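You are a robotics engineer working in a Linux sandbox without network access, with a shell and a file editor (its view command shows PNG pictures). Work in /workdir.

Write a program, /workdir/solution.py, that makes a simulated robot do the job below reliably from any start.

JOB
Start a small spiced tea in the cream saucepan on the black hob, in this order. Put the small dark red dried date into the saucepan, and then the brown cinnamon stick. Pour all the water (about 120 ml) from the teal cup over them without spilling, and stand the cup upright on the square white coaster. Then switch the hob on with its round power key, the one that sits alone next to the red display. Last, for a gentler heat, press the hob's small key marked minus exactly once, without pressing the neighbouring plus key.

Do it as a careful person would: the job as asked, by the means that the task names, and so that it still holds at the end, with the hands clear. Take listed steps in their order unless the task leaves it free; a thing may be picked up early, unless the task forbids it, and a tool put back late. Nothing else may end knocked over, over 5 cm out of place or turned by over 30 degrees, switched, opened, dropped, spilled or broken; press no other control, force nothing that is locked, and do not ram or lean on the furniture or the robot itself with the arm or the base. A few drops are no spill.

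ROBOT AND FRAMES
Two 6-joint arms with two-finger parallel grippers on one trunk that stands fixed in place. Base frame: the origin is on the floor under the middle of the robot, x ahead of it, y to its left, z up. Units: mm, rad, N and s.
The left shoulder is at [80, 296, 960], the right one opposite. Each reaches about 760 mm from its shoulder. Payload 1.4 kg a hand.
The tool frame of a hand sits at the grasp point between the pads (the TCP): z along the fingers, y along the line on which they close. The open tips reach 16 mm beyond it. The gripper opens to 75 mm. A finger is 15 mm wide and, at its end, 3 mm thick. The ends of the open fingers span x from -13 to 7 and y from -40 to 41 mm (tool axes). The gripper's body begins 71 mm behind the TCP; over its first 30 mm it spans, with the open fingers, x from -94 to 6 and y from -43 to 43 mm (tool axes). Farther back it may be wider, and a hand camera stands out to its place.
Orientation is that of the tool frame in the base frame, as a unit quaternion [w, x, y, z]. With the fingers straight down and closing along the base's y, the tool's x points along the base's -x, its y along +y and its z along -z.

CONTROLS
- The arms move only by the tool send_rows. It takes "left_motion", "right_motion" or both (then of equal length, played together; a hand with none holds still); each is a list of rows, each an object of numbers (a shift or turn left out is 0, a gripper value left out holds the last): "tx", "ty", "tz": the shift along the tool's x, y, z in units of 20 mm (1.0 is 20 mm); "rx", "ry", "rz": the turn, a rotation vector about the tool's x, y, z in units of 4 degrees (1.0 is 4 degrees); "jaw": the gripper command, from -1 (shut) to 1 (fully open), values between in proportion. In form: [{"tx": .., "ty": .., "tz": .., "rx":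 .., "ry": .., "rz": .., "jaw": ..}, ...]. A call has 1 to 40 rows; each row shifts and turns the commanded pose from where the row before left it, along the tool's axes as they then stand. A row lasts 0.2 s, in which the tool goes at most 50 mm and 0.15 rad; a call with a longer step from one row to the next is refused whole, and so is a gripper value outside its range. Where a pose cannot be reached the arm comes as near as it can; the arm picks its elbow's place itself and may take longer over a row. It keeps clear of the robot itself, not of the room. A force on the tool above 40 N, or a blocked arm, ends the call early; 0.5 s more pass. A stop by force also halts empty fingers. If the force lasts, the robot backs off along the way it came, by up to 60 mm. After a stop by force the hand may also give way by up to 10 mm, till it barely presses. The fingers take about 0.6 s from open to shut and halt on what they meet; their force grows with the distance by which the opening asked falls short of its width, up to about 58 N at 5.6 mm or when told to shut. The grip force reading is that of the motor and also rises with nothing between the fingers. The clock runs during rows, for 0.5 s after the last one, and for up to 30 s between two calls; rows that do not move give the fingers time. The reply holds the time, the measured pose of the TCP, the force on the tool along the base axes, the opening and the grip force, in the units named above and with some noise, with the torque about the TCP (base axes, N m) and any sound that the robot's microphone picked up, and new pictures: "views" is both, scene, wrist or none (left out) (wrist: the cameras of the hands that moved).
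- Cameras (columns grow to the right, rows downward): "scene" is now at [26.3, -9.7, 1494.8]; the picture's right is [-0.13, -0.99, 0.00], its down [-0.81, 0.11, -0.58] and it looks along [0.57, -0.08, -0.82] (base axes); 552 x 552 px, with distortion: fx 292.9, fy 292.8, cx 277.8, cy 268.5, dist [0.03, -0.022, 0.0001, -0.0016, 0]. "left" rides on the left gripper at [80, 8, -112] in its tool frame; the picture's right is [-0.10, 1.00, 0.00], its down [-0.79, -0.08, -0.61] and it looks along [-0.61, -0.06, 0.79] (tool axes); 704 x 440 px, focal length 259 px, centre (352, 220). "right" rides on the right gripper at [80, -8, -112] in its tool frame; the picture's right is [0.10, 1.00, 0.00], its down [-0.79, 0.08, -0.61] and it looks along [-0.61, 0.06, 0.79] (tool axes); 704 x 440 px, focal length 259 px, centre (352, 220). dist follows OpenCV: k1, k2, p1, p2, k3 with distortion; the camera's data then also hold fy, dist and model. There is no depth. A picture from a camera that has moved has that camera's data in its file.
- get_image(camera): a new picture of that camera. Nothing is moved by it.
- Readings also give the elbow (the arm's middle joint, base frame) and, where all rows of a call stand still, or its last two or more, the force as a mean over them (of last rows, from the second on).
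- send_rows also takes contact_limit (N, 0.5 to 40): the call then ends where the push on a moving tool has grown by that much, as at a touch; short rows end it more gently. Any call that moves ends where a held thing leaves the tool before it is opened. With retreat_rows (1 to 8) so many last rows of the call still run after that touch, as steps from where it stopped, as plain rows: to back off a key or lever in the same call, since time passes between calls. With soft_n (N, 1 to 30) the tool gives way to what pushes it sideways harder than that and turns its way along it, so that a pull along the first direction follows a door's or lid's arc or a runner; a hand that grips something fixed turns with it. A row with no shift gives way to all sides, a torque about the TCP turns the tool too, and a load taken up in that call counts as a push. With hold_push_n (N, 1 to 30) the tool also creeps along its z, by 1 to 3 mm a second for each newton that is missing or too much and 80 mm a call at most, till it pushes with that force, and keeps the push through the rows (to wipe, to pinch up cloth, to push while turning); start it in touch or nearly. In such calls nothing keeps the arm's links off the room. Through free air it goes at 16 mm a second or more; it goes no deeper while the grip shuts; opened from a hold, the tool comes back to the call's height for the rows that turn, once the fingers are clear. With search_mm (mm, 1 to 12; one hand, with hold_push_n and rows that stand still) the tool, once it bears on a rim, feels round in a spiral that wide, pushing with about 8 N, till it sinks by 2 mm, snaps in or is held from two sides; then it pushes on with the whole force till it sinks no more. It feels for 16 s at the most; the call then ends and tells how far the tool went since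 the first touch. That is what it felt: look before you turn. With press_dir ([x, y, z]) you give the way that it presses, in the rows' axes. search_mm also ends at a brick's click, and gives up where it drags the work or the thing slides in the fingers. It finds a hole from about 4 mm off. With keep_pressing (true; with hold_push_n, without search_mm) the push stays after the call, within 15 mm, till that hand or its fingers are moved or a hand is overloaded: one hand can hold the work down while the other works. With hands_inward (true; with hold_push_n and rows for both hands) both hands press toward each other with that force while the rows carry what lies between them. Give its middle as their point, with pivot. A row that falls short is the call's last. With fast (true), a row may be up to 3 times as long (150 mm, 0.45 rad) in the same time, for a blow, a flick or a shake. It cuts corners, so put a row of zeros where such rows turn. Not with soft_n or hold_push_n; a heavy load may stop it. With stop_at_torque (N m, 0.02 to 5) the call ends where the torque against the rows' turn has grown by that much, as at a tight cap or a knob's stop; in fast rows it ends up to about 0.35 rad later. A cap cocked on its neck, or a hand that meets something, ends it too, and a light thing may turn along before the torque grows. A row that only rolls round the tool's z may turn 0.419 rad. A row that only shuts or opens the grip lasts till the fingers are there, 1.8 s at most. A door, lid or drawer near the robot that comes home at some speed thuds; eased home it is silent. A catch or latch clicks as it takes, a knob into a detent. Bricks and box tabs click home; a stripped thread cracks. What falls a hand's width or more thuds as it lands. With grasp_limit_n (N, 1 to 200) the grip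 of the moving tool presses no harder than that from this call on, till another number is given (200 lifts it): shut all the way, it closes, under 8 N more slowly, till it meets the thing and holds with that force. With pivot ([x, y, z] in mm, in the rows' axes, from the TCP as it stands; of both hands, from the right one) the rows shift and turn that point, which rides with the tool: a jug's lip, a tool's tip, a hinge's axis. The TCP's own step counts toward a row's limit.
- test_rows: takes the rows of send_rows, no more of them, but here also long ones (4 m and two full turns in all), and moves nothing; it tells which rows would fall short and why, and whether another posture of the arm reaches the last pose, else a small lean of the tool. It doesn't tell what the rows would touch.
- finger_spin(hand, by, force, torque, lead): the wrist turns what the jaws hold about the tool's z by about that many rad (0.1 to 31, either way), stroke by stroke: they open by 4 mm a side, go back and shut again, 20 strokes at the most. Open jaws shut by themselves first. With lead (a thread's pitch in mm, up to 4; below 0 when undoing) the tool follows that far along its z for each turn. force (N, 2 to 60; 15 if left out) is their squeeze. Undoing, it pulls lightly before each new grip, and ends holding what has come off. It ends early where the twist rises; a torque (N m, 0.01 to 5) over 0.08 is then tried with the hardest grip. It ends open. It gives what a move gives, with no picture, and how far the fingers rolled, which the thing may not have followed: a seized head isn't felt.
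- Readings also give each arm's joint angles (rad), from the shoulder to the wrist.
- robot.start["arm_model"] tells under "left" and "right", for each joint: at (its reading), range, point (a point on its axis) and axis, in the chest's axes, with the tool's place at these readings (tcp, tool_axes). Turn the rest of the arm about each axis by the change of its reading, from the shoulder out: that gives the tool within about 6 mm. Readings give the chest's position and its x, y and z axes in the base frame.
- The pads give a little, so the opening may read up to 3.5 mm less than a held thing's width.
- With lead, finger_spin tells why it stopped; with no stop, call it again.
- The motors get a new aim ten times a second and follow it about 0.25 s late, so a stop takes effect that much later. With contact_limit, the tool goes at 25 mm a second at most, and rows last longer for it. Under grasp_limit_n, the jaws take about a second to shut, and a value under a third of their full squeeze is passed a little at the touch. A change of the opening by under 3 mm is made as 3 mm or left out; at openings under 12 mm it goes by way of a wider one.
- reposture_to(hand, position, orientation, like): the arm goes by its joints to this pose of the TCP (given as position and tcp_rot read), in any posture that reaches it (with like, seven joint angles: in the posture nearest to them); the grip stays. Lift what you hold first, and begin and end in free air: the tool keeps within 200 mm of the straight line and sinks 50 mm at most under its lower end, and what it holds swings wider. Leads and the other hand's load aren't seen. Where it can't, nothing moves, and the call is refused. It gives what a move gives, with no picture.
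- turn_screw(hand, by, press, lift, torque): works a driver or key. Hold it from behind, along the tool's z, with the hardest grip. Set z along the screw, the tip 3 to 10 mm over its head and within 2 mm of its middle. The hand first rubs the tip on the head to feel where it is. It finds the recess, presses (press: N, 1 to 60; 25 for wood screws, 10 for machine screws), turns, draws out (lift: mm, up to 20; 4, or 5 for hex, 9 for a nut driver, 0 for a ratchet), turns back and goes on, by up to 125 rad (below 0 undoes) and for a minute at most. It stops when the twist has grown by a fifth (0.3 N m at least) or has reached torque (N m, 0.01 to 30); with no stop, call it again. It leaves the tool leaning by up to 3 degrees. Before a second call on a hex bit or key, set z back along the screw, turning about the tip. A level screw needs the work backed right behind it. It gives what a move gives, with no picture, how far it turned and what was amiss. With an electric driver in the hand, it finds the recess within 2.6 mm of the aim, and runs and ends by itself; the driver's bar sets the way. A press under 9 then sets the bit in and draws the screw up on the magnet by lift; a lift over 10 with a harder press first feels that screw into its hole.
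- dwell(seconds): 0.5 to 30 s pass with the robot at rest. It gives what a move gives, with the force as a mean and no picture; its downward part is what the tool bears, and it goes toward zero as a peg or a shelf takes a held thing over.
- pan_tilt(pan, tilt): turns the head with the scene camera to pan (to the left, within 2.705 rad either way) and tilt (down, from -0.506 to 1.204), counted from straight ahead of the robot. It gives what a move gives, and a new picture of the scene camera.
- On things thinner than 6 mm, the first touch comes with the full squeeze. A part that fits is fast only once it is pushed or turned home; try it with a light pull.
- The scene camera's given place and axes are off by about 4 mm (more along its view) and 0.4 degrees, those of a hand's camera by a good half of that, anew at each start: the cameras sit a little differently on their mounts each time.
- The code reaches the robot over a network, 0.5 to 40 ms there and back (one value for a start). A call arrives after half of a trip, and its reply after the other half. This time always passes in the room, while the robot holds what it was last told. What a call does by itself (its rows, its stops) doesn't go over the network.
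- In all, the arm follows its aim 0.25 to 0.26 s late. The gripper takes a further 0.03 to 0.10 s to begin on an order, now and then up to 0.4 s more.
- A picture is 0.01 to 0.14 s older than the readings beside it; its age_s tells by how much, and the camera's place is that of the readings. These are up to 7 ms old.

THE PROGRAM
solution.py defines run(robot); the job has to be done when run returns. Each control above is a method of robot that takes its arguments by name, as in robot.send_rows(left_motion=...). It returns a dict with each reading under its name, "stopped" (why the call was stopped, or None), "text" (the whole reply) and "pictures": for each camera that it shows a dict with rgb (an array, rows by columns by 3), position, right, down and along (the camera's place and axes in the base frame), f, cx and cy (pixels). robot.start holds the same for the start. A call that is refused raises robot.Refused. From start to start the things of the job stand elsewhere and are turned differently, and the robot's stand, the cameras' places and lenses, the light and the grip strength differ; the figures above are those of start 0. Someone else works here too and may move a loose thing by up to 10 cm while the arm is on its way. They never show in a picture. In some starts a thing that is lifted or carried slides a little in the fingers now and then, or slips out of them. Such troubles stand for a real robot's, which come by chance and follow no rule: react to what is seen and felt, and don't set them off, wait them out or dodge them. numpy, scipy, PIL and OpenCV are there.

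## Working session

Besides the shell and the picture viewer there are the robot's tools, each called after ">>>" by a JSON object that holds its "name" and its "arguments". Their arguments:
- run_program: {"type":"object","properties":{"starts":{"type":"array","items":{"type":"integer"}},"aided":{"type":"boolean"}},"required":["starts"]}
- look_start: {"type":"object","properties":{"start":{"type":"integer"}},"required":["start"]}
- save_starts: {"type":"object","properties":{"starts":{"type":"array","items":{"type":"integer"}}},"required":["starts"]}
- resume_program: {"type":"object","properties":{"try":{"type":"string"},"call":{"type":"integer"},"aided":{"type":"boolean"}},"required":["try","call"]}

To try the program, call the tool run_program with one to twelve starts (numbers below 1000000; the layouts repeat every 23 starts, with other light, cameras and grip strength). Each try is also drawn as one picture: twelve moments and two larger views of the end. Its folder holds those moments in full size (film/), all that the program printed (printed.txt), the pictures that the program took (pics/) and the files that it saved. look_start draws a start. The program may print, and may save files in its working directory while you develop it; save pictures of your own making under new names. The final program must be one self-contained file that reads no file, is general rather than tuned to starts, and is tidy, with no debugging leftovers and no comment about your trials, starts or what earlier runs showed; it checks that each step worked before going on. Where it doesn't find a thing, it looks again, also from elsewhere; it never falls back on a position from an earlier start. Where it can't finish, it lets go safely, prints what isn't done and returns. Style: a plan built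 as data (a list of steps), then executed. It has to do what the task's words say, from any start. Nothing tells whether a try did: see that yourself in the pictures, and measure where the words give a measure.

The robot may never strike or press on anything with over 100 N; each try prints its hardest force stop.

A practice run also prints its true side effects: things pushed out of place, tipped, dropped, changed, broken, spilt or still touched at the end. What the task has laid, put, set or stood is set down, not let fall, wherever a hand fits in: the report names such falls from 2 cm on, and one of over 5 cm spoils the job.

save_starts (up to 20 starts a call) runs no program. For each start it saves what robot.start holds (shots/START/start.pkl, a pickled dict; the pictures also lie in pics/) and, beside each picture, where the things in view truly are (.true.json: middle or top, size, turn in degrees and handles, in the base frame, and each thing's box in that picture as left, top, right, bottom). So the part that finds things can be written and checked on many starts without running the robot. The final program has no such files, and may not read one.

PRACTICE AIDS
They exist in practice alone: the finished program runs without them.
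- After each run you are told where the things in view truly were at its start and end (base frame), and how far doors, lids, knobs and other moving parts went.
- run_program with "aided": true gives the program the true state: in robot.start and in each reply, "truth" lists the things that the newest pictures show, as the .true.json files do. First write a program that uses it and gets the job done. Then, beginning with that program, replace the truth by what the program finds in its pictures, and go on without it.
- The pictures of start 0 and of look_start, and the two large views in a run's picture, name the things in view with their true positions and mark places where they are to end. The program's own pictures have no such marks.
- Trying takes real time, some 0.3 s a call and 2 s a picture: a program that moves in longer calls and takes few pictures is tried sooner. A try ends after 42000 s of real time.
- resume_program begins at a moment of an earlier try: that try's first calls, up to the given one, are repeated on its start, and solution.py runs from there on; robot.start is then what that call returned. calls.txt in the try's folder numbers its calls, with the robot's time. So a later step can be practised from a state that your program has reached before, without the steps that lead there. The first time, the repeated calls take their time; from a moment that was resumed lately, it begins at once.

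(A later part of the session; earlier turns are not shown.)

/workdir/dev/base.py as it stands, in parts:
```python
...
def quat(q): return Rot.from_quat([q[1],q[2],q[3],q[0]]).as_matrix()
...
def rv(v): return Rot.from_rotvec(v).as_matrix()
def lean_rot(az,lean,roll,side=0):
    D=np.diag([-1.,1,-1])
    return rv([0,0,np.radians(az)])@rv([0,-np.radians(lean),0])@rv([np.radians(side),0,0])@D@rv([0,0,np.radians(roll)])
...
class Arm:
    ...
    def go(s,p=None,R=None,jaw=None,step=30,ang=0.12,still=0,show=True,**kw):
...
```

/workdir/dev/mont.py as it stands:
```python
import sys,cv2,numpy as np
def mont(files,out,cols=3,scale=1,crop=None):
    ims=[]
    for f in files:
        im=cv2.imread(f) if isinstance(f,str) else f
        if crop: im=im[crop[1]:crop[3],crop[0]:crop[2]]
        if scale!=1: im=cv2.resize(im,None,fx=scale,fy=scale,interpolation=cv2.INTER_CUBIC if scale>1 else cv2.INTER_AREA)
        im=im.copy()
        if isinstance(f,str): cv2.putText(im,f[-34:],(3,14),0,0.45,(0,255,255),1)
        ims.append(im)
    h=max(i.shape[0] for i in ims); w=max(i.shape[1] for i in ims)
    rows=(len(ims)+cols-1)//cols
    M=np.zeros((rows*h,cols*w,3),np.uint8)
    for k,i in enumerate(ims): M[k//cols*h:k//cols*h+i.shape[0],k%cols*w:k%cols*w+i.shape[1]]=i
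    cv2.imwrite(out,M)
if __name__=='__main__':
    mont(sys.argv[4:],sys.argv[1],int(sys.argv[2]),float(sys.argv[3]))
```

```bash
cd /workdir; ls runs/003_start3 runs/003_start3/pics | head -30; cut -c1-220 runs/003_start3/printed.txt | grep -v "^right_\|^left_" | head -34; cat runs/003_start3/calls.txt | head -30 | cut -c1-200
```

```text
runs/003_start3:
calls.txt
film
film.png
log.pkl
pics
printed.txt
solution.py

runs/003_start3/pics:
000_left.json
000_left.png
000_right.json
000_right.png
000_scene.json
000_scene.png
011_left.json
011_left.png
011_scene.json
011_scene.png
013_left.json
013_left.png
013_scene.json
013_scene.png
014_left.json
014_left.png
014_scene.json
014_scene.png
015_left.json
015_left.png
/workdir/runs/003_start3 ['Refused', 'start']
left t 1.2 cmd [389.2 223.2 886.9] err [0.1 0.2 0. ] [0. 0. 0.] q [0.2  0.46 1.64 1.04 1.57 0.2 ] F [-0.4, -0.2, 0.6] w 74.9 0.0 None
time_s: 1.2
left joints allow a turn about the tool's z of: [2.269, -1.92]
chest position: [0.1, -0.1, 959.9]
chest axes: [[1.0, 0.0, 0.0], [0.0, 1.0, 0.0], [0.0, 0.0, 1.0]]
head pan, tilt: [-0.087, 0.983]
dict_keys(['stopped', 'text', 'time_s', 'left_position', 'left_tcp_rot', 'left_ft_force', 'left_mean force', 'left_ft_torque', 'left_gripper_width', 'left_grip_force', 'left_joint angles', 'left_elbow', 'right_position',
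left t 2.3 cmd [389.2 223.2 886.9] err [0.1 0.2 0. ] [0. 0. 0.] q [0.2  0.46 1.64 1.04 1.57 0.2 ] F [0.3, -0.4, -0.3] w 74.9 0.1 None
left t 3.0 cmd [389.2 223.2 887.9] err [-0.3 -0.2 -0.8] [-0.    0.11  0.  ] q [0.21 0.46 1.63 1.04 1.57 0.2 ] F [0.0, -0.1, -0.7] w 74.9 0.1 None
left t 3.7 cmd [389.2 223.2 888.9] err [-0.1  0.1 -1.9] [-0.    0.11  0.  ] q [0.2  0.46 1.63 1.04 1.57 0.2 ] F [-1.0, 0.9, -0.8] w 74.9 0.1 None
left t 4.4 cmd [389.2 223.2 890.9] err [-1.   1.  -2.5] [0.11 0.23 0.12] q [0.2  0.46 1.63 1.05 1.57 0.2 ] F [2.5, -0.5, -1.2] w 74.9 0.2 None
left t 5.1 cmd [389.2 223.2 894.9] err [-2.6  0.7 -5.1] [0.23 0.8  0.  ] q [0.2  0.46 1.63 1.06 1.57 0.2 ] F [-2.4, 0.8, -2.3] w 74.9 0.0 None
left t 5.8 cmd [389.2 223.2 892.9] err [-1.8  0.4 -2.5] [0.11 0.57 0.  ] q [0.2  0.46 1.62 1.06 1.57 0.2 ] F [0.8, 0.0, -1.4] w 74.9 0.0 None
left t 6.6 cmd [389.2 223.2 890.9] err [-1.3  0.6 -0.7] [0.11 0.46 0.  ] q [0.2  0.46 1.62 1.06 1.57 0.2 ] F [1.3, -0.9, 0.1] w 74.9 0.1 None
left t 7.3 cmd [389.2 223.2 886.9] err [0.9 0.  1.7] [ 0.   -0.11 -0.  ] q [0.2  0.46 1.63 1.05 1.57 0.2 ] F [2.9, -1.0, 0.3] w 74.9 0.0 None
left t 8.6 cmd [420. 120. 930.] err [-0.6  1.3  1.8] [-0.34 -0.34 -0.12] q [0.42 0.68 1.11 1.34 1.57 0.41] F [-9.8, 4.5, -2.8] w 74.9 0.0 None
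left t 10.3 cmd [420. 120. 930.] err [-0.5  1.2  2. ] [-0.34 -0.34 -0.12] q [0.42 0.68 1.11 1.34 1.57 0.41] F [-5.8, 3.6, -2.0] w 74.9 0.0 None
left t 12.0 cmd [480.  60. 930.] err [-0.5  2.4  4.4] [-0.19 -0.27  0.66] q [0.52 0.81 0.85 1.21 1.57 0.  ] F [4.4, -1.5, 2.0] w 74.9 0.0 None
left t 14.0 cmd [480.  60. 930.] err [-0.4  0.6 -6.3] [0.19 0.92 0.44] q [ 0.58  0.77  0.98  1.14  1.58 -0.72] F [3.3, -1.5, 0.8] w 74.9 0.3 None
left t 17.5 cmd [480.  60. 930.] err [-0.4 -0.3 -6.2] [ 0.61  0.57 -0.49] q [0.46 0.77 0.98 1.14 1.56 0.71] F [-2.4, 0.5, -1.6] w 74.9 0.0 None
left t 22.2 cmd [480.  60. 930.] err [-0.1  1.1 -6.3] [0.33 0.79 0.25] q [ 0.62  0.63  1.25  1.02  1.59 -1.48] F [-2.1, 1.6, -1.1] w 74.9 0.1 None
left t 28.1 cmd [480.  60. 930.] err [-0.6 -0.7 -5.9] [ 0.71  0.67 -0.27] q [0.42 0.63 1.24 1.02 1.55 1.47] F [5.3, -3.2, -0.5] w 74.9 0.0 None
left t 31.4 cmd [480.  60. 930.] err [0.7 0.7 2.6] [-0.55 -0.43  0.38] q [0.52 0.81 0.86 1.2  1.57 0.  ] F [6.4, -3.8, 2.0] w 74.9 0.0 None
left t 32.6 cmd [560.  60. 960.] err [-2.1 -1.5  4.2] [-0.19 -0.25 -0.38] q [0.45 0.91 0.61 1.09 1.57 0.01] F [4.4, -3.0, 2.6] w 74.9 0.1 None
left t 34.3 cmd [600.  40. 980.] err [-26.   14.4  -8.2] [-27.37  11.92  50.12] q [ 0.49  1.06  0.3   1.24  1.59 -0.51] F [-4.5, 2.5, 0.0] w 74.9 0.1 None
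left t 37.8 cmd [520.  60. 900.] err [-11.9 -87.1  10.6] [-25.49  12.71  50.27] q [0.58 0.76 1.13 0.75 1.64 1.13] F [9.3, -4.3, 1.6] w 74.9 0.1 None
left t 39.1 cmd [440. 100. 900.] err [ -14.  -161.5   29.9] [-25.32  12.78  49.92] q [0.84 0.5  1.52 0.55 2.01 1.29] F [7.5, -7.5, 1.3] w 74.9 0.1 None
left t 40.3 cmd [440. 100. 900.] err [ -14.3 -161.9   38.2] [-26.92  11.79  49.88] q [0.75 0.52 1.43 0.65 1.72 1.23] F [-4.6, 2.7, -1.7] w 74.9 0.0 None
left t 41.4 cmd [440. 100. 860.] err [ -14.4 -180.1   43.3] [-26.95  11.32  50.14] q [0.69 0.69 1.29 0.71 1.45 1.19] F [-4.3, 3.0, -0.7] w 74.9 0.0 None
left t 42.5 cmd [440. 100. 830.] err [ -13.6 -194.4   47. ] [-26.99  11.41  50.01] q [0.64 0.91 1.04 0.86 1.2  1.1 ] F [-8.4, 4.7, -1.2] w 74.9 0.1 None
left t 43.7 cmd [440. 100. 860.] err [ -13.4 -179.6   35.1] [-26.13  12.49  49.98] q [0.68 0.72 1.27 0.72 1.44 1.18] F [6.6, -4.2, 0.4] w 74.9 0.0 None
left t 44.8 cmd [440. 100. 900.] err [ -13.1 -160.7   30.1] [-26.02  12.5   50.07] q [0.74 0.54 1.42 0.66 1.71 1.23] F [-0.4, 0.5, -0.4] w 74.9 0.1 None
left t 46.5 cmd [420. 120. 930.] err [ -22.9 -169.4   34.6] [-26.64  11.47  49.45] q [0.59 0.57 1.31 0.96 1.18 1.53] F [-7.1, 4.3, -1.7] w 74.9 0.0 None
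1 1.2 s send_rows
2 2.3 s send_rows
3 3.0 s send_rows
4 3.7 s send_rows
5 4.4 s send_rows
6 5.1 s send_rows
7 5.8 s send_rows
8 6.6 s send_rows
9 7.3 s send_rows
10 8.6 s send_rows
11 10.3 s send_rows
12 12.0 s send_rows
13 14.0 s send_rows
14 17.5 s send_rows
15 22.2 s send_rows
16 28.1 s send_rows
17 31.4 s send_rows
18 32.6 s send_rows
19 34.3 s send_rows
20 37.8 s send_rows
21 39.1 s send_rows
22 40.3 s send_rows
23 41.4 s send_rows
24 42.5 s send_rows
25 43.7 s send_rows
26 44.8 s send_rows
27 46.5 s send_rows
28 47.7 s pan_tilt
```

View /workdir/runs/003_start3/film.png

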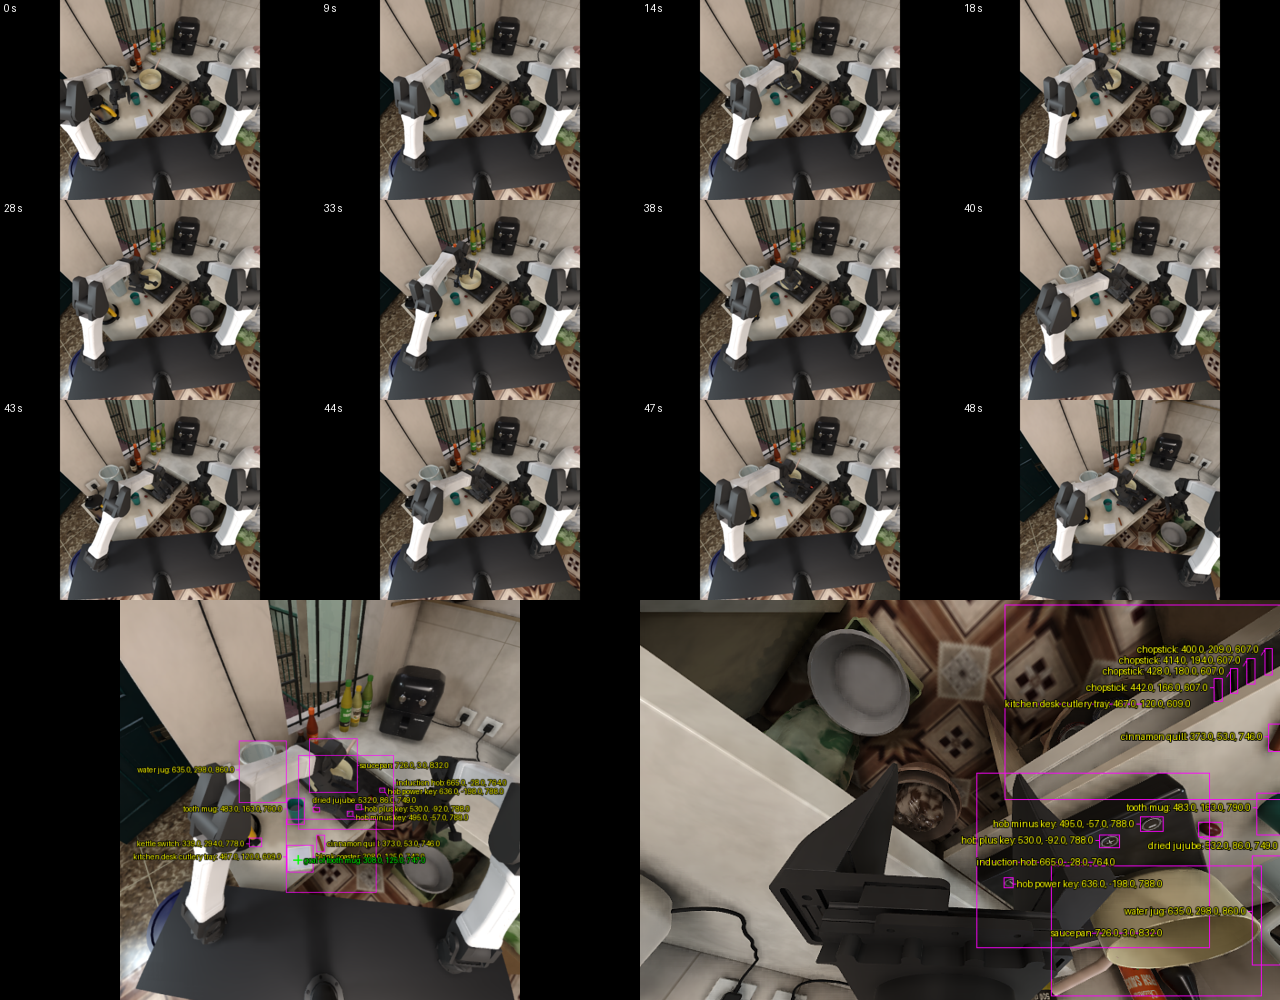

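```bash
cd /workdir; cat > dev/fit1.py <<'E'
import sys; sys.path.insert(0,'dev')
from base import *
from scipy.optimize import least_squares
st,log=pickle.load(open(sys.argv[1]+'/log.pkl','rb'))
if len(sys.argv)>2:
    print(log[18]['reply']['text'][:500], [l for l in log[18]['reply']['text'].split('\n')][-4:]); print(list(log[18]['reply'].keys())); print(log[18]['reply']['truth'].__class__)
for e in log:
    r=e['reply']; h=e['hand']
    if h not in r.get('pictures',{}): continue
    T=r['truth']
    if len(sys.argv)>2: print(str(T)[:900]); break
E
python3 dev/fit1.py runs/003_start3 1; cat runs/003_start3/pics/013_left.json
```

```text
time_s: 34.3
left_position: [574.0, 54.4, 971.8]
left_tcp_rot: [0.267, 0.458, 0.848, 0.013]
left_ft_force: [-4.5, 2.5, 0.0]
left_ft_torque: [-0.08, -0.07, 0.01]
left_gripper_width: 74.9
left_grip_force: 0.1
left_joint angles: [0.49, 1.065, 0.0, 0.3, 1.236, 1.593, -0.506]
left_elbow: [280.9, 182.0, 1087.9]
left hand out of reach, approached as far as the arm can: row 6 (row 6: the arm can't take that pose from this posture; short by 5.0 mm and 0.105 rad)
right_position: [397.1, -303.4, 884.3]
rig ["left joints allow a turn about the tool's z of: [1.571, 0.0]", 'chest position: [0.1, -0.1, 959.9]', 'chest axes: [[1.0, 0.0, 0.0], [0.0, 1.0, 0.0], [0.0, 0.0, 1.0]]', 'head pan, tilt: [-0.087, 0.983]']
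['stopped', 'text', 'time_s', 'left_position', 'left_tcp_rot', 'left_ft_force', 'left_ft_torque', 'left_gripper_width', 'left_grip_force', 'left_joint angles', 'left_elbow', 'left hand out of reach, approached as far as the arm can', 'right_position', 'right_tcp_rot', 'right_ft_force', 'right_ft_torque', 'right_gripper_width', 'right_grip_force', 'right_joint angles', 'right_elbow', "left joints allow a turn about the tool's z of", 'chest position', 'chest axes', 'head pan, tilt', 'truth', 'pictures']
<class 'list'>
[{'name': 'dried jujube', 'centre': [532.0, 86.0, 749.0], 'size': [21.0, 29.0, 18.0], 'yaw': -19.0, 'tilt': 0, 'foot_top_z': [740.0, 758.0]}, {'name': 'saucepan', 'centre': [726.0, 3.0, 832.0], 'size': [341.0, 190.0, 88.0], 'yaw': -25.0, 'tilt': 0, 'foot_top_z': [788.0, 876.0], 'handles': [[825.0, -43.0, 861.0]]}, {'name': 'cinnamon quill', 'centre': [373.0, 53.0, 746.0], 'size': [12.0, 70.0, 12.0], 'yaw': 114.0, 'tilt': 0, 'foot_top_z': [740.0, 752.0]}, {'name': 'tooth mug', 'centre': [483.0, 163.0, 790.0], 'size': [70.0, 67.0, 100.0], 'yaw': 84.0, 'tilt': 0, 'foot_top_z': [740.0, 840.0]}, {'name': 'blank coaster', 'centre': [308.0, 125.0, 742.0], 'size': [90.0, 90.0, 4.0], 'yaw': -168.0, 'tilt': 0, 'foot_top_z': [740.0, 744.0]}, {'name': 'hob power key', 'centre': [636.0, -198.0, 788.0], 'handles': [[636.0, -198.0, 790.0]], 'moves': 'slides', 'axis': [0.0, 0.0, -1.0], 'now': -0.0, 'shu
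{"position": [389.9, 121.6, 1020.2], "right": [0.5671, 0.8233, 0.0246], "down": [0.4848, -0.3578, 0.7981], "along": [0.6659, -0.4407, -0.602], "f": 259.1, "cx": 352.0, "cy": 220.0, "age_s": 0.039}
```

```bash
cd /workdir; python3 dev/mont.py view/a.png 2 1 runs/003_start3/pics/0{11,13,14,16,17,18}_left.png
```

```text
(no output)
```

View /workdir/view/a.png

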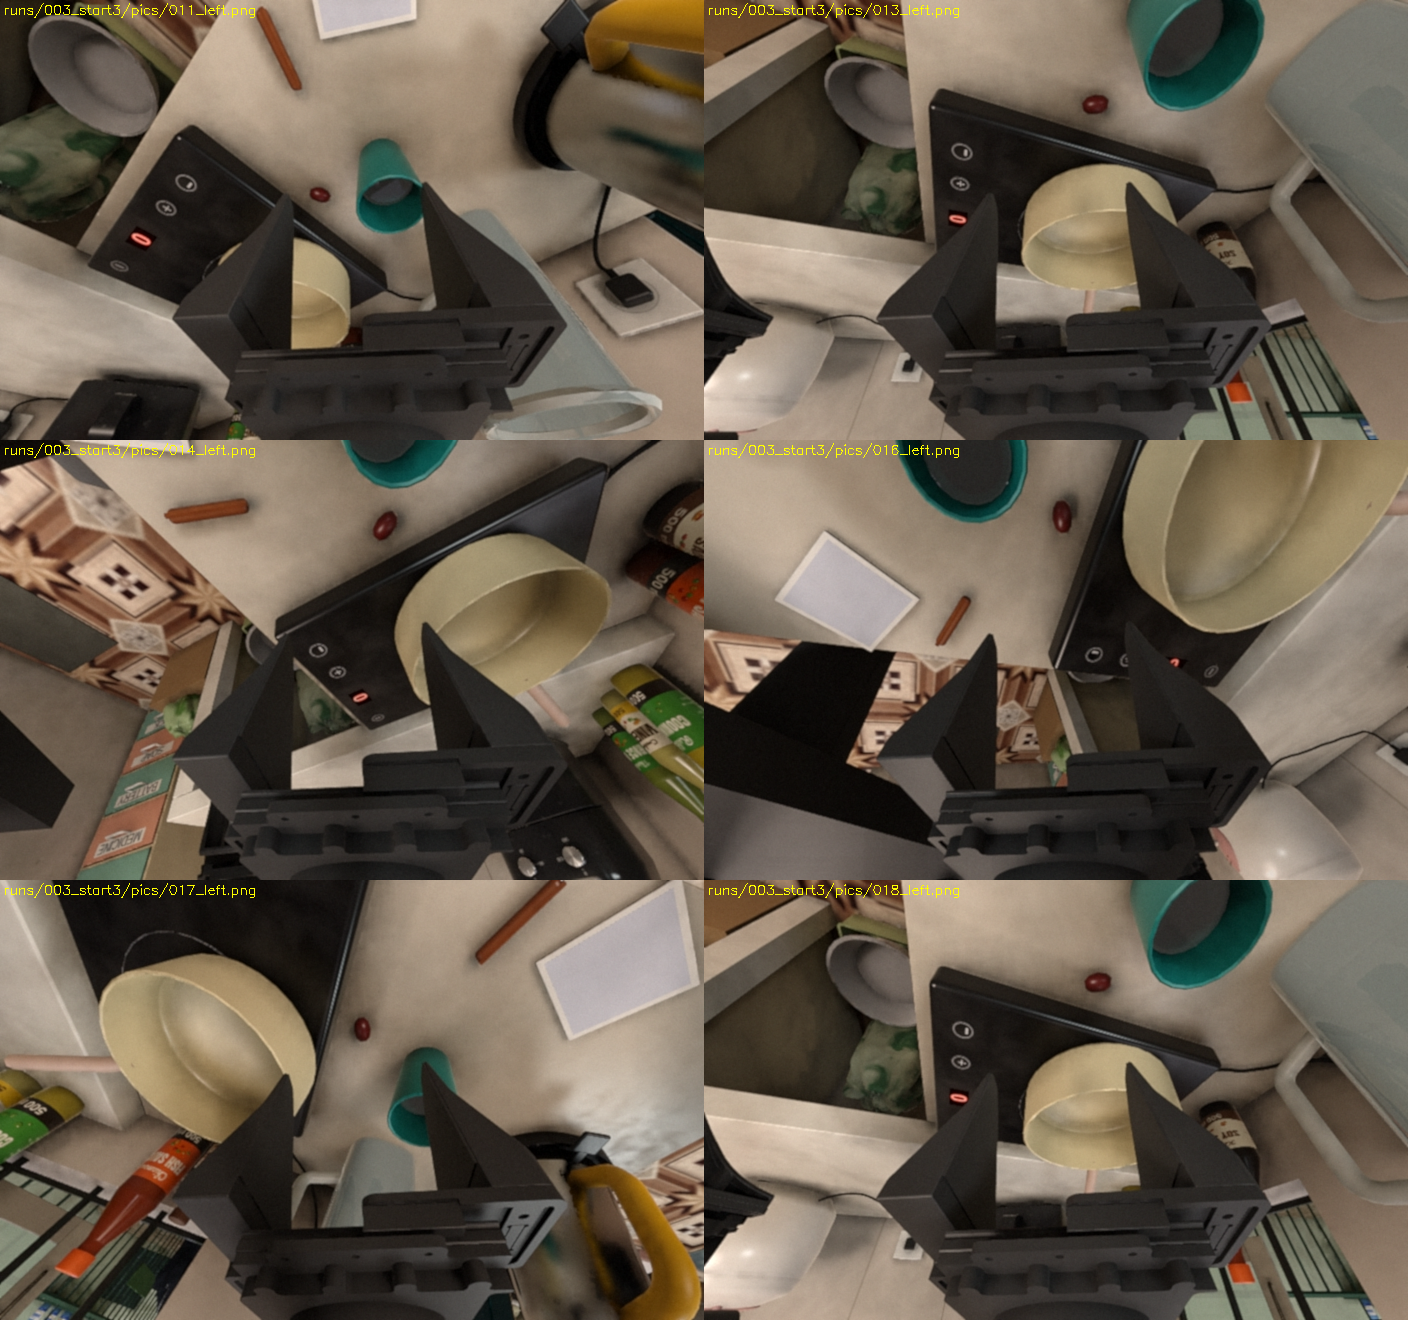

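```bash
cd /workdir; cat > dev/pnp0.py <<'E'
import sys; sys.path.insert(0,'dev')
from base import *
import json,cv2
from scipy.optimize import least_squares
def corners(t):
    s=np.array(t['size'])/2; R=rv([0,0,np.radians(t['yaw'])])
    return np.array([R@(s*[a,b,c]) for a in(-1,1) for b in(-1,1) for c in(-1,1)])+t['centre']
def solve(s,c):
    d=pickle.load(open(f'shots/{s}/start.pkl','rb'))
    p=d['pictures'][c]; T=json.load(open(f'shots/{s}/pics/000_{c}.true.json'))['things']
    R=np.array([p['right'],p['down'],p['along']]); tcp=np.array(d[c+'_position'])
    obs=[]
    for t in T:
        if 'box' not in t: continue
        b=np.array(t['box'],float)
        if b[0]<=0 or b[1]<=0 or b[2]>=704 or b[3]>=440: 
            if t['name']=='blank coaster': obs.append(('box',corners(t),b))
            continue
        if t['name'] in('dried jujube','hob power key','hob minus key','hob plus key'): obs.append(('c',np.array(t['centre'])+[0,0,0],b))
        if t['name']=='blank coaster': obs.append(('box',corners(t),b))
        if t['name']=='cinnamon quill':
            a=rv([0,0,np.radians(t['yaw'])])@[0,35,0]; obs.append(('cc',np.array([t['centre']+a,t['centre']-a]),b))
    def res(x):
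        dR=rv(x[3:]); pos=tcp+x[:3]+dR@(p['position']-tcp); Rc=R@dR.T; out=[]
        for k,P,b in obs:
            q=(np.atleast_2d(P)-pos)@Rc.T; uv=q[:,:2]/q[:,2:]*p['f']+[352,220]
            if k=='box':
                m=np.r_[uv.min(0),uv.max(0)]+[-.5,-.5,.5,.5]; ok=np.array([b[0]>0,b[1]>0,b[2]<704,b[3]<440]); 
                if not ok.all(): ok&=np.array([0,0,0,1],bool)
                out+=list((m-b)[ok])
            else: out+=list(uv.mean(0)-(b[:2]+b[2:])/2)
        return np.r_[out,x[:3]/60,x[3:]]
    r=least_squares(res,np.zeros(6),x_scale=[1,1,1,.003,.003,.003])
    return r.x,np.sqrt(np.mean(r.fun**2)),len(r.fun)-6,d
if __name__=='__main__':
  for s in range(23):
    o=''
    for k in (s,s+23):
        if k<40:
            x,e,n,d=solve(k,'left'); o+='%2d dp %6.1f %6.1f %6.1f  dr %5.1f %5.1f %5.1f  e %.1f n %d | '%(k,*x[:3],*np.degrees(x[3:]),e,n)
    print(o)
E
python3 dev/pnp0.py
```

```text
 0 dp    0.7    2.1   -5.4  dr   1.2   1.2  -1.6  e 0.6 n 11 | 23 dp   -1.5    3.8    0.6  dr   1.0   1.3  -1.8  e 0.5 n 11 | 
 1 dp    5.0   11.4   15.0  dr  -0.2   4.2  -8.5  e 0.5 n 11 | 24 dp    0.1    7.1    4.6  dr  -0.2   3.8  -7.8  e 0.4 n 11 | 
 2 dp   -6.3    5.0   11.6  dr   3.2   1.1  -1.6  e 0.5 n 12 | 25 dp   -3.9    4.3    8.6  dr   3.8   1.0  -1.7  e 0.6 n 12 | 
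 3 dp    2.0   -1.0    1.1  dr   1.3   0.1   8.0  e 0.1 n 11 | 26 dp    1.6   -0.5    2.2  dr   1.7   0.7   7.9  e 0.3 n 11 | 
 4 dp   -0.1   -1.0   -1.4  dr   1.3   0.9  -3.9  e 0.2 n 8 | 27 dp   -1.0   -1.0   -5.6  dr   0.7   1.0  -3.7  e 0.1 n 8 | 
 5 dp    5.8    3.0   -0.7  dr   1.3   1.5   1.4  e 0.6 n 9 | 28 dp    4.4    3.6    1.0  dr   0.9   1.9   1.0  e 0.6 n 9 | 
 6 dp    4.7    2.0    0.6  dr  -0.8   3.1   1.3  e 0.3 n 11 | 29 dp    4.7    2.0    1.5  dr  -0.7   3.1   1.3  e 0.3 n 11 | 
 7 dp   -6.0   -2.5   11.0  dr   1.4   2.3   2.7  e 0.6 n 14 | 30 dp   -6.6   -4.7    9.9  dr   1.8   2.0   2.9  e 0.7 n 14 | 
 8 dp    0.7   -0.6   -4.3  dr  -2.2   1.5  -1.1  e 0.2 n 9 | 31 dp    5.7    3.0   -3.6  dr  -2.4   1.8  -1.1  e 0.2 n 9 | 
 9 dp   -4.2   -1.2    4.4  dr   0.9  -0.9  -2.2  e 0.5 n 12 | 32 dp   -6.2   -3.0    3.9  dr   0.8  -1.2  -2.0  e 0.4 n 12 | 
10 dp    2.1    2.3    1.0  dr   0.9   1.0  -1.8  e 0.5 n 14 | 33 dp    2.9    3.5    0.5  dr   1.0   0.8  -2.0  e 0.4 n 14 | 
11 dp    1.5    4.9    3.4  dr   1.8   3.7  -1.2  e 0.4 n 11 | 34 dp    0.6    4.8   -2.8  dr   1.7   3.4  -1.2  e 0.4 n 11 | 
12 dp    3.8    7.5    2.3  dr  -0.2   3.3   0.4  e 0.4 n 11 | 35 dp    1.3    2.1    0.0  dr   0.5   2.1   0.6  e 0.4 n 11 | 
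13 dp  -18.8  -27.7   -1.7  dr   3.7 -10.4   1.2  e 1.8 n 11 | 36 dp  -23.0  -34.4   -3.0  dr   4.9 -12.6   1.7  e 2.1 n 11 | 
14 dp   -3.5    1.0    5.5  dr   0.7  -0.1  -3.5  e 0.1 n 11 | 37 dp   -4.2   -1.9    2.8  dr   0.4   0.3  -3.1  e 0.1 n 11 | 
15 dp    0.3    6.3    0.8  dr  -1.7   2.6  -1.0  e 0.3 n 11 | 38 dp    4.9   16.4   16.7  dr  -1.3   4.0  -2.3  e 1.1 n 11 | 
16 dp   -0.7   -1.8    5.3  dr   1.0  -3.0   1.1  e 0.3 n 14 | 39 dp   -4.1    1.8   12.9  dr   1.5  -3.4   1.3  e 0.5 n 14 | 
17 dp    0.0    0.0    0.0  dr   0.0   0.0   0.0  e 0.0 n 0 | 
18 dp    2.5    1.8   -0.5  dr   2.1  -0.4  -1.2  e 0.5 n 11 | 
19 dp   -5.5   -3.2   -0.4  dr   0.3  -3.9  -2.3  e 1.5 n 14 | 
20 dp   -2.3    3.5   -2.1  dr   2.1   0.0   0.6  e 0.3 n 11 | 
21 dp    1.5    3.4    1.1  dr   0.4  -0.0   1.8  e 0.4 n 14 | 
22 dp    0.2    5.7    8.8  dr   4.5   2.7   4.4  e 0.7 n 11 | 
```

```bash
cd /workdir; cat > dev/col.py <<'E'
import json,pickle,numpy as np,cv2
np.set_printoptions(precision=2,suppress=True,linewidth=200)
D={}
for s in range(40):
    d=pickle.load(open(f'shots/{s}/start.pkl','rb'))
    for c in ('scene','left'):
        im=d['pictures'][c]['rgb']; T=json.load(open(f'shots/{s}/pics/000_{c}.true.json'))['things']
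        for t in T:
            if 'box' not in t or t['name'] not in('dried jujube','cinnamon quill','tooth mug','blank coaster'): continue
            b=t['box']; u,v=(b[0]+b[2])//2,(b[1]+b[3])//2
            if c=='left' and (v>190 or b[1]<=0): continue
            px=np.median(im[max(v-1,0):v+2,max(u-1,0):u+2].reshape(-1,3),0)
            ring=im[max(b[1]-6,0):b[3]+6,max(b[0]-6,0):b[2]+6]; ring=np.median(np.r_[ring[0],ring[-1],ring[:,0],ring[:,-1]],0)
            D.setdefault((t['name'],c),[]).append(np.r_[px,ring,px/ring])
for k,v in D.items():
    v=np.array(v); print(k,len(v)); print(np.percentile(v,[5,50,95],axis=0))
E
python3 dev/col.py; python3 - <<'E'
import sys; sys.path.insert(0,'/workdir/dev')
from mont import *
mont([f'/workdir/shots/{s}/pics/000_scene.png' for s in (2,16,25,39,9,31)],'/workdir/view/a.png',3,2.2,(140,130,400,380))
E
```

```text
('dried jujube', 'scene') 40
[[ 72.8   29.95  27.95 147.9  134.97 116.48   0.48   0.21   0.21]
 [ 93.5   41.5   37.5  170.75 160.5  144.25   0.55   0.25   0.26]
 [137.2   66.2   59.35 218.17 198.12 176.05   0.64   0.32   0.33]]
('cinnamon quill', 'scene') 40
[[ 96.65  56.8   36.85 151.7  140.25 120.78   0.56   0.36   0.24]
 [118.5   71.5   47.   179.5  169.   152.     0.66   0.42   0.32]
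 [152.25 101.15  67.55 206.15 193.37 174.05   0.76   0.52   0.42]]
('tooth mug', 'scene') 40
[[ 33.9   50.7   47.6  102.95  99.6   93.42   0.24   0.37   0.39]
 [ 46.    89.5   80.   147.5  138.75 121.     0.33   0.66   0.68]
 [ 69.25 114.1  101.15 178.2  166.62 150.05   0.47   0.82   0.88]]
('blank coaster', 'scene') 40
[[181.7  177.9  180.7  149.43 141.43 126.47   1.07   1.14   1.32]
 [208.5  209.5  216.   175.5  165.   147.5    1.17   1.26   1.44]
 [254.05 255.   255.   216.25 207.07 181.15   1.36   1.44   1.69]]
('dried jujube', 'left') 18
[[ 80.05  29.8   27.1  136.88 127.15 104.9    0.55   0.21   0.22]
 [ 98.5   41.    37.5  171.   162.75 144.     0.59   0.26   0.27]
 [113.    50.    48.3  186.22 177.3  166.     0.64   0.29   0.31]]
('cinnamon quill', 'left') 17
[[100.    50.    24.   148.   137.8  118.8    0.63   0.34   0.17]
 [121.    65.    32.   180.   170.   151.5    0.72   0.41   0.24]
 [150.4   90.8   63.6  201.4  191.   168.2    0.81   0.5    0.41]]
('blank coaster', 'left') 8
[[184.35 184.8  184.65 160.68 151.35 130.8    1.1    1.17   1.35]
 [214.5  213.   216.5  188.   174.5  152.5    1.12   1.2    1.38]
 [235.95 241.5  252.9  208.85 202.2  186.47   1.18   1.26   1.47]]
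('tooth mug', 'left') 1
[[ 42.    44.    46.   150.   146.5  135.     0.28   0.3    0.34]
 [ 42.    44.    46.   150.   146.5  135.     0.28   0.3    0.34]
 [ 42.    44.    46.   150.   146.5  135.     0.28   0.3    0.34]]
```

View /workdir/view/a.png

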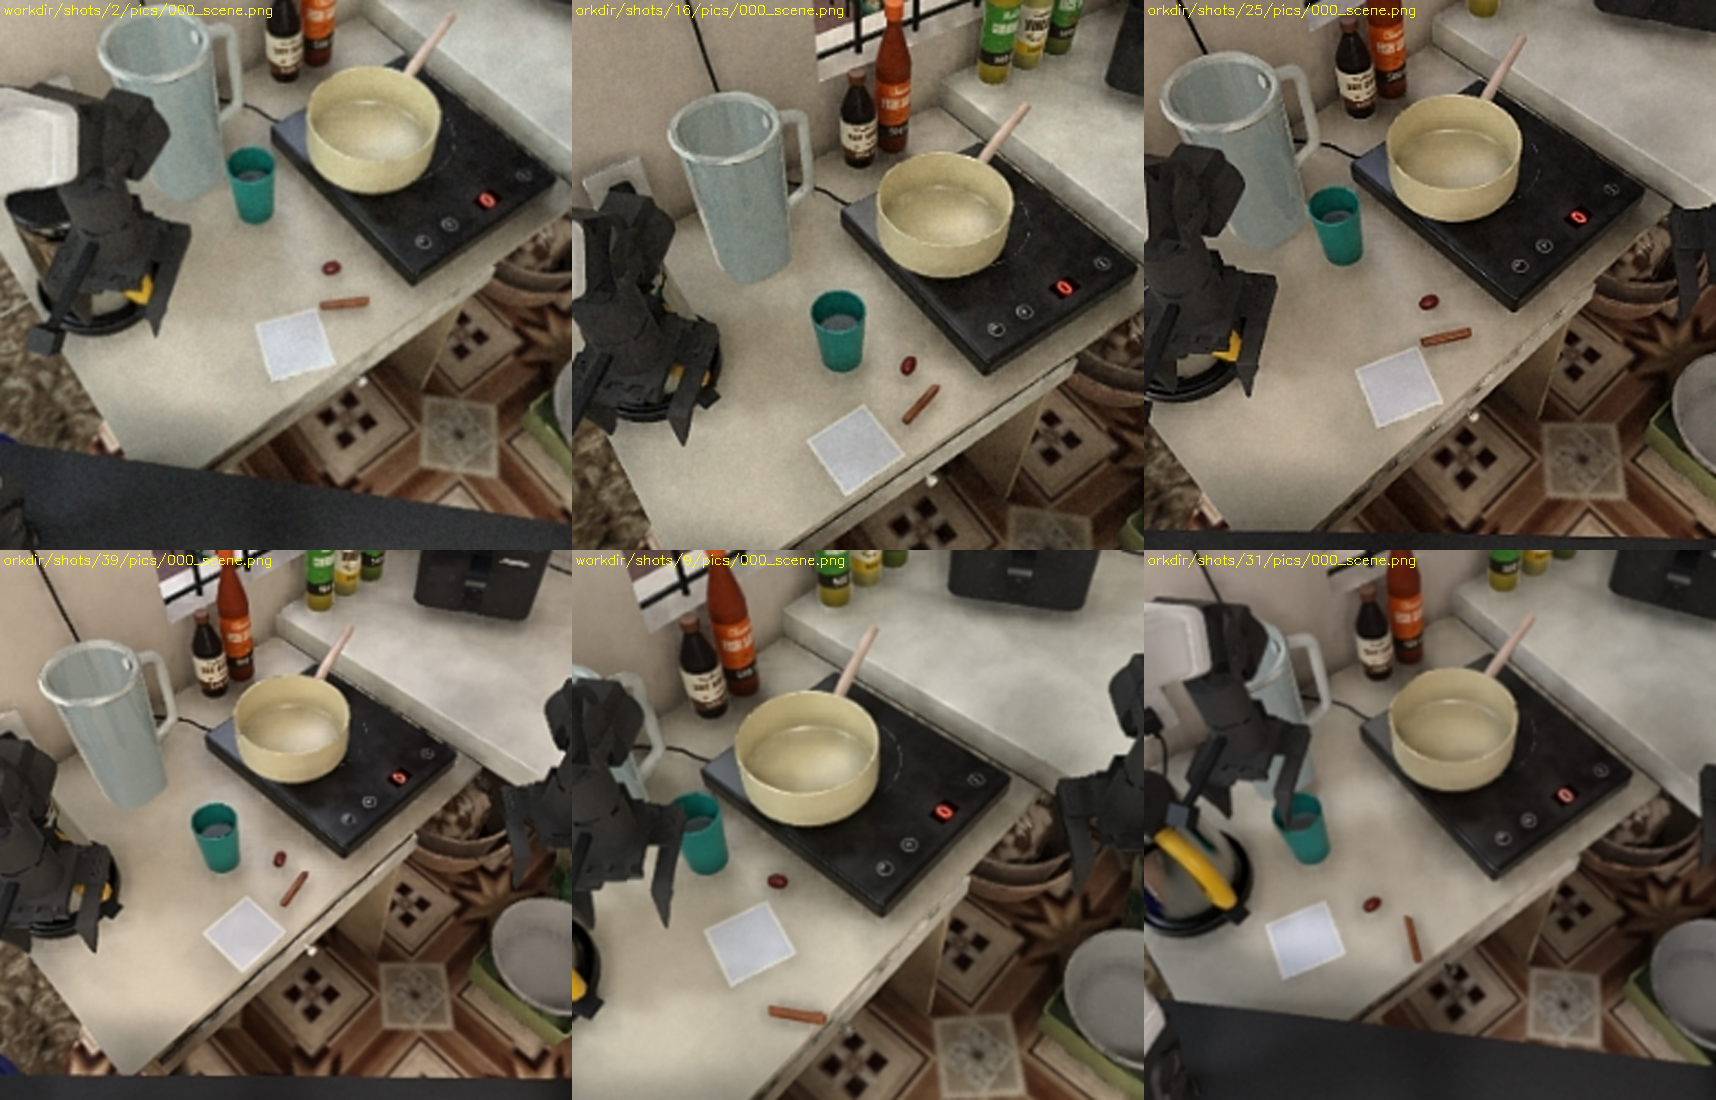

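```bash
cd /workdir; cat > dev/e2.py <<'E'
def run(robot):
    log=[]
    L=Arm(robot,'left',log); Rr=Arm(robot,'right',log)
    L.go(L.p+[-20,0,130]); 
    robot.pan_tilt(pan=0.0,tilt=0.75)
    L.go([400,100,1100],lean_rot(-45,50,0))
    L.go([330,-70,1230],lean_rot(-70,90,0),views='both')
    L.go([330,-70,1230],lean_rot(-70,90,45),views='both')
    L.go([330,-70,1230],lean_rot(-70,90,-45),views='both')
    L.go(jaw=-1,still=4,views='both')
    L.go([330,-70,1230],lean_rot(-70,90,-90),views='both')
    for j in (-0.6,-0.2,0.2,0.6,1): L.go(jaw=j,still=3,views='wrist')
    L.go([330,-70,1230],lean_rot(-70,90,-110),views='both')
    pickle.dump((robot.start,log),open('log.pkl','wb'))
E
cat dev/base.py dev/e2.py > solution.py
```

```text
(no output)
```

>>> {"name": "run_program", "arguments": {"starts": [10]}}

```text
start 10: the program ran to its end; ended at 25 s after 14 calls; force stops 0; side effects: none; picture: runs/004_start10/film.png
truly, at the start (base frame, mm): dried jujube middle [460.0, 114.0, 749.0], turned 52.0 degrees; saucepan middle [726.0, 3.0, 832.0], turned -25.0 degrees; cinnamon quill middle [469.0, 30.0, 746.0], turned -44.0 degrees; tooth mug middle [481.0, 231.0, 790.0], turned 2.0 degrees; blank coaster middle [350.0, 63.0, 742.0], turned -92.0 degrees; hob power key middle [636.0, -198.0, 788.0], slid to -0.0 (shut 0.0, open 2.0); hob minus key middle [495.0, -57.0, 788.0], slid to -0.0 (shut 0.0, open 2.0); hob plus key middle [530.0, -92.0, 788.0], slid to -0.0 (shut 0.0, open 2.0); kettle switch middle [339.0, 294.0, 778.0], turned to 0.0 degrees (shut 0.0, open 14.0); electric kettle middle [378.0, 360.0, 848.0], turned -120.0 degrees; kettle lid middle [390.0, 381.0, 944.0], turned to -0.0 degrees (shut 0.0, open 82.0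); kettle base middle [392.0, 385.0, 751.0], turned -120.0 degrees; water jug middle [635.0, 298.0, 860.0], turned -45.0 degrees; chopstick middle [385.0, 223.0, 607.0], turned 45.0 degrees; chopstick middle [400.0, 209.0, 607.0], turned 45.0 degrees; chopstick middle [371.0, 237.0, 607.0], turned 45.0 degrees
truly, at the end (base frame, mm): dried jujube middle [460.0, 114.0, 749.0], turned 52.0 degrees; saucepan middle [726.0, 3.0, 832.0], turned -25.0 degrees; cinnamon quill middle [469.0, 30.0, 746.0], turned -44.0 degrees; tooth mug middle [481.0, 231.0, 790.0], turned 2.0 degrees; blank coaster middle [350.0, 63.0, 742.0], turned -92.0 degrees; hob power key middle [636.0, -198.0, 788.0], slid to -0.0 (shut 0.0, open 2.0); hob minus key middle [495.0, -57.0, 788.0], slid to -0.0 (shut 0.0, open 2.0); hob plus key middle [530.0, -92.0, 788.0], slid to -0.0 (shut 0.0, open 2.0); induction hob middle [665.0, -28.0, 764.0], turned -45.0 degrees
truly, parts that move: hob power key slides from 0 (shut) to 2 (open) mm: -0 at the start, -0 to -0 on the way, -0 at the end; hob minus key slides from 0 (shut) to 2 (open) mm: -0 at the start, -0 to -0 on the way, -0 at the end; hob plus key slides from 0 (shut) to 2 (open) mm: -0 at the start, -0 to -0 on the way, -0 at the end; kettle switch turns from 0 (shut) to 14 (open) degrees: 0 at the start, 0 to 0 on the way, 0 at the end; kettle lid turns from 0 (shut) to 82 (open) degrees: -0 at the start, -0 to -0 on the way, -0 at the end
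left t 1.6 cmd [ 368.3  221.3 1016.2] err [-1.7  1.3 -4.2] [ 0.23  0.8  -0.11] q [0.22 0.36 1.27 1.52 1.57 0.21] F [-0.4, 1.4, -2.1] w 75.0 0.0 None
left t 5.4 cmd [ 400.  100. 1100.] err [ 2.9  2.1 -2.2] [0.43 0.51 0.6 ] q [ 0.44 -0.06  1.6   0.76  1.32 -0.22] F [4.9, -1.8, 4.1] w 75.0 0.1 None
left t 7.5 cmd [ 330.  -70. 1230.] err [0.5 3.3 3.8] [-0.07 -0.25  0.39] q [ 0.78 -0.15  1.74 -0.02  1.14  0.  ] F [-1.5, 0.9, 0.9] w 75.0 0.0 None
left t 9.4 cmd [ 330.  -70. 1230.] err [ 1.2 -1.3 -2.6] [ 0.56  0.64 -0.08] q [ 0.88 -0.19  1.83 -0.06  1.23 -0.78] F [2.3, -3.6, 3.3] w 75.0 0.1 None
left t 12.8 cmd [ 330.  -70. 1230.] err [-0.9  0.5  2.9] [ 0.09 -0.38  0.38] q [ 0.7  -0.11  1.75 -0.08  1.06  0.78] F [-2.4, 0.7, -1.3] w 75.0 0.0 None
left t 14.7 cmd [ 330.  -70. 1230.] err [0.  0.6 1.5] [ 0.18 -0.15  0.07] q [ 0.7  -0.1   1.75 -0.08  1.05  0.78] F [-0.4, 0.8, 0.2] w 0.0 43.6 None
left t 16.7 cmd [ 330.  -70. 1230.] err [-0.9  0.9  4.3] [-0.02 -0.33  0.03] q [ 0.66 -0.09  1.86 -0.2   1.01  1.57] F [-0.7, -0.7, 0.8] w 0.0 43.6 None
left t 18.2 cmd [ 330.  -70. 1230.] err [-1.   0.7  3. ] [-0.02 -0.33  0.03] q [ 0.66 -0.09  1.86 -0.2   1.01  1.57] F [-0.1, -0.9, 1.8] w 15.0 0.0 None
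left t 19.8 cmd [ 330.  -70. 1230.] err [-0.9  0.8  2.9] [-0.04 -0.25  0.11] q [ 0.66 -0.09  1.86 -0.2   1.01  1.57] F [-0.4, -0.2, 1.1] w 30.0 0.1 None
left t 21.3 cmd [ 330.  -70. 1230.] err [-0.9  0.8  2.8] [ 0.04 -0.24  0.12] q [ 0.66 -0.09  1.87 -0.2   1.01  1.57] F [-0.6, -1.0, 1.0] w 45.0 0.1 None
left t 22.8 cmd [ 330.  -70. 1230.] err [-0.8  0.8  2.7] [ 0.04 -0.24  0.12] q [ 0.66 -0.09  1.87 -0.2   1.01  1.57] F [-0.5, 0.3, 0.7] w 60.0 0.1 None
left t 24.3 cmd [ 330.  -70. 1230.] err [-0.8  0.8  2.7] [ 0.04 -0.24  0.12] q [ 0.66 -0.09  1.87 -0.2   1.01  1.57] F [0.2, -0.5, 1.4] w 75.0 0.2 None
left t 25.5 cmd [ 330.  -70. 1230.] err [1.  0.9 1.1] [ 0.24 -0.03  0.05] q [ 0.67 -0.09  1.93 -0.26  1.02  1.92] F [-1.5, 1.0, 0.3] w 75.0 0.1 None
```

```bash
cd /workdir; cat > dev/v2.py <<'E'
import sys; sys.path.insert(0,'dev')
from base import *; import cv2; from mont import mont
st,log=pickle.load(open('runs/004_start10/log.pkl','rb'))
def proj(p,P):
    R=np.array([p['right'],p['down'],p['along']]); K=np.array([[p['f'],0,p['cx']],[0,p.get('fy',p['f']),p['cy']],[0,0,1]])
    return cv2.projectPoints((np.atleast_2d(P)-p['position'])@R.T,np.zeros(3),np.zeros(3),K,np.array(p.get('dist',np.zeros(5)),float))[0].reshape(-1,2)
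ims=[]
for e in log:
    r=e['reply']
    if 'scene' not in r['pictures']: continue
    p=r['pictures']['scene']; a=np.array(r['left_position']); R=quat(r['left_tcp_rot'])
    c=proj(p,a+R@[-10,0,-110])[0].astype(int); S=2.0; h=140
    im=cv2.resize(cv2.copyMakeBorder((255*(p['rgb'][:,:,::-1]/255)**0.6).astype(np.uint8),200,200,200,200,0)[c[1]-h+200:c[1]+h+200,c[0]-h+200:c[0]+h+200],None,fx=S,fy=S,interpolation=cv2.INTER_CUBIC)
    def ln(A,B,col):
        u=(proj(p,a+np.array([A,B],float)@R.T)-c+h+.5)*S; cv2.line(im,tuple(u[0].astype(int)),tuple(u[1].astype(int)),col,1)
    for z in range(0,-251,-50):
        ln([-100,0,z],[100,0,z],(0,0,255)) if abs(R[:,0]@p['along'])<0.7 else ln([-44,-50,z],[-44,50,z],(0,255,0))
    for x in (-100,-50,0,50,100):
        if abs(R[:,0]@p['along'])<0.7: ln([x,0,0],[x,0,-250],(0,0,255))
    ims.append(im)
mont(ims,'view/a.png',3)
E
python3 dev/v2.py
```

```text
(no output)
```

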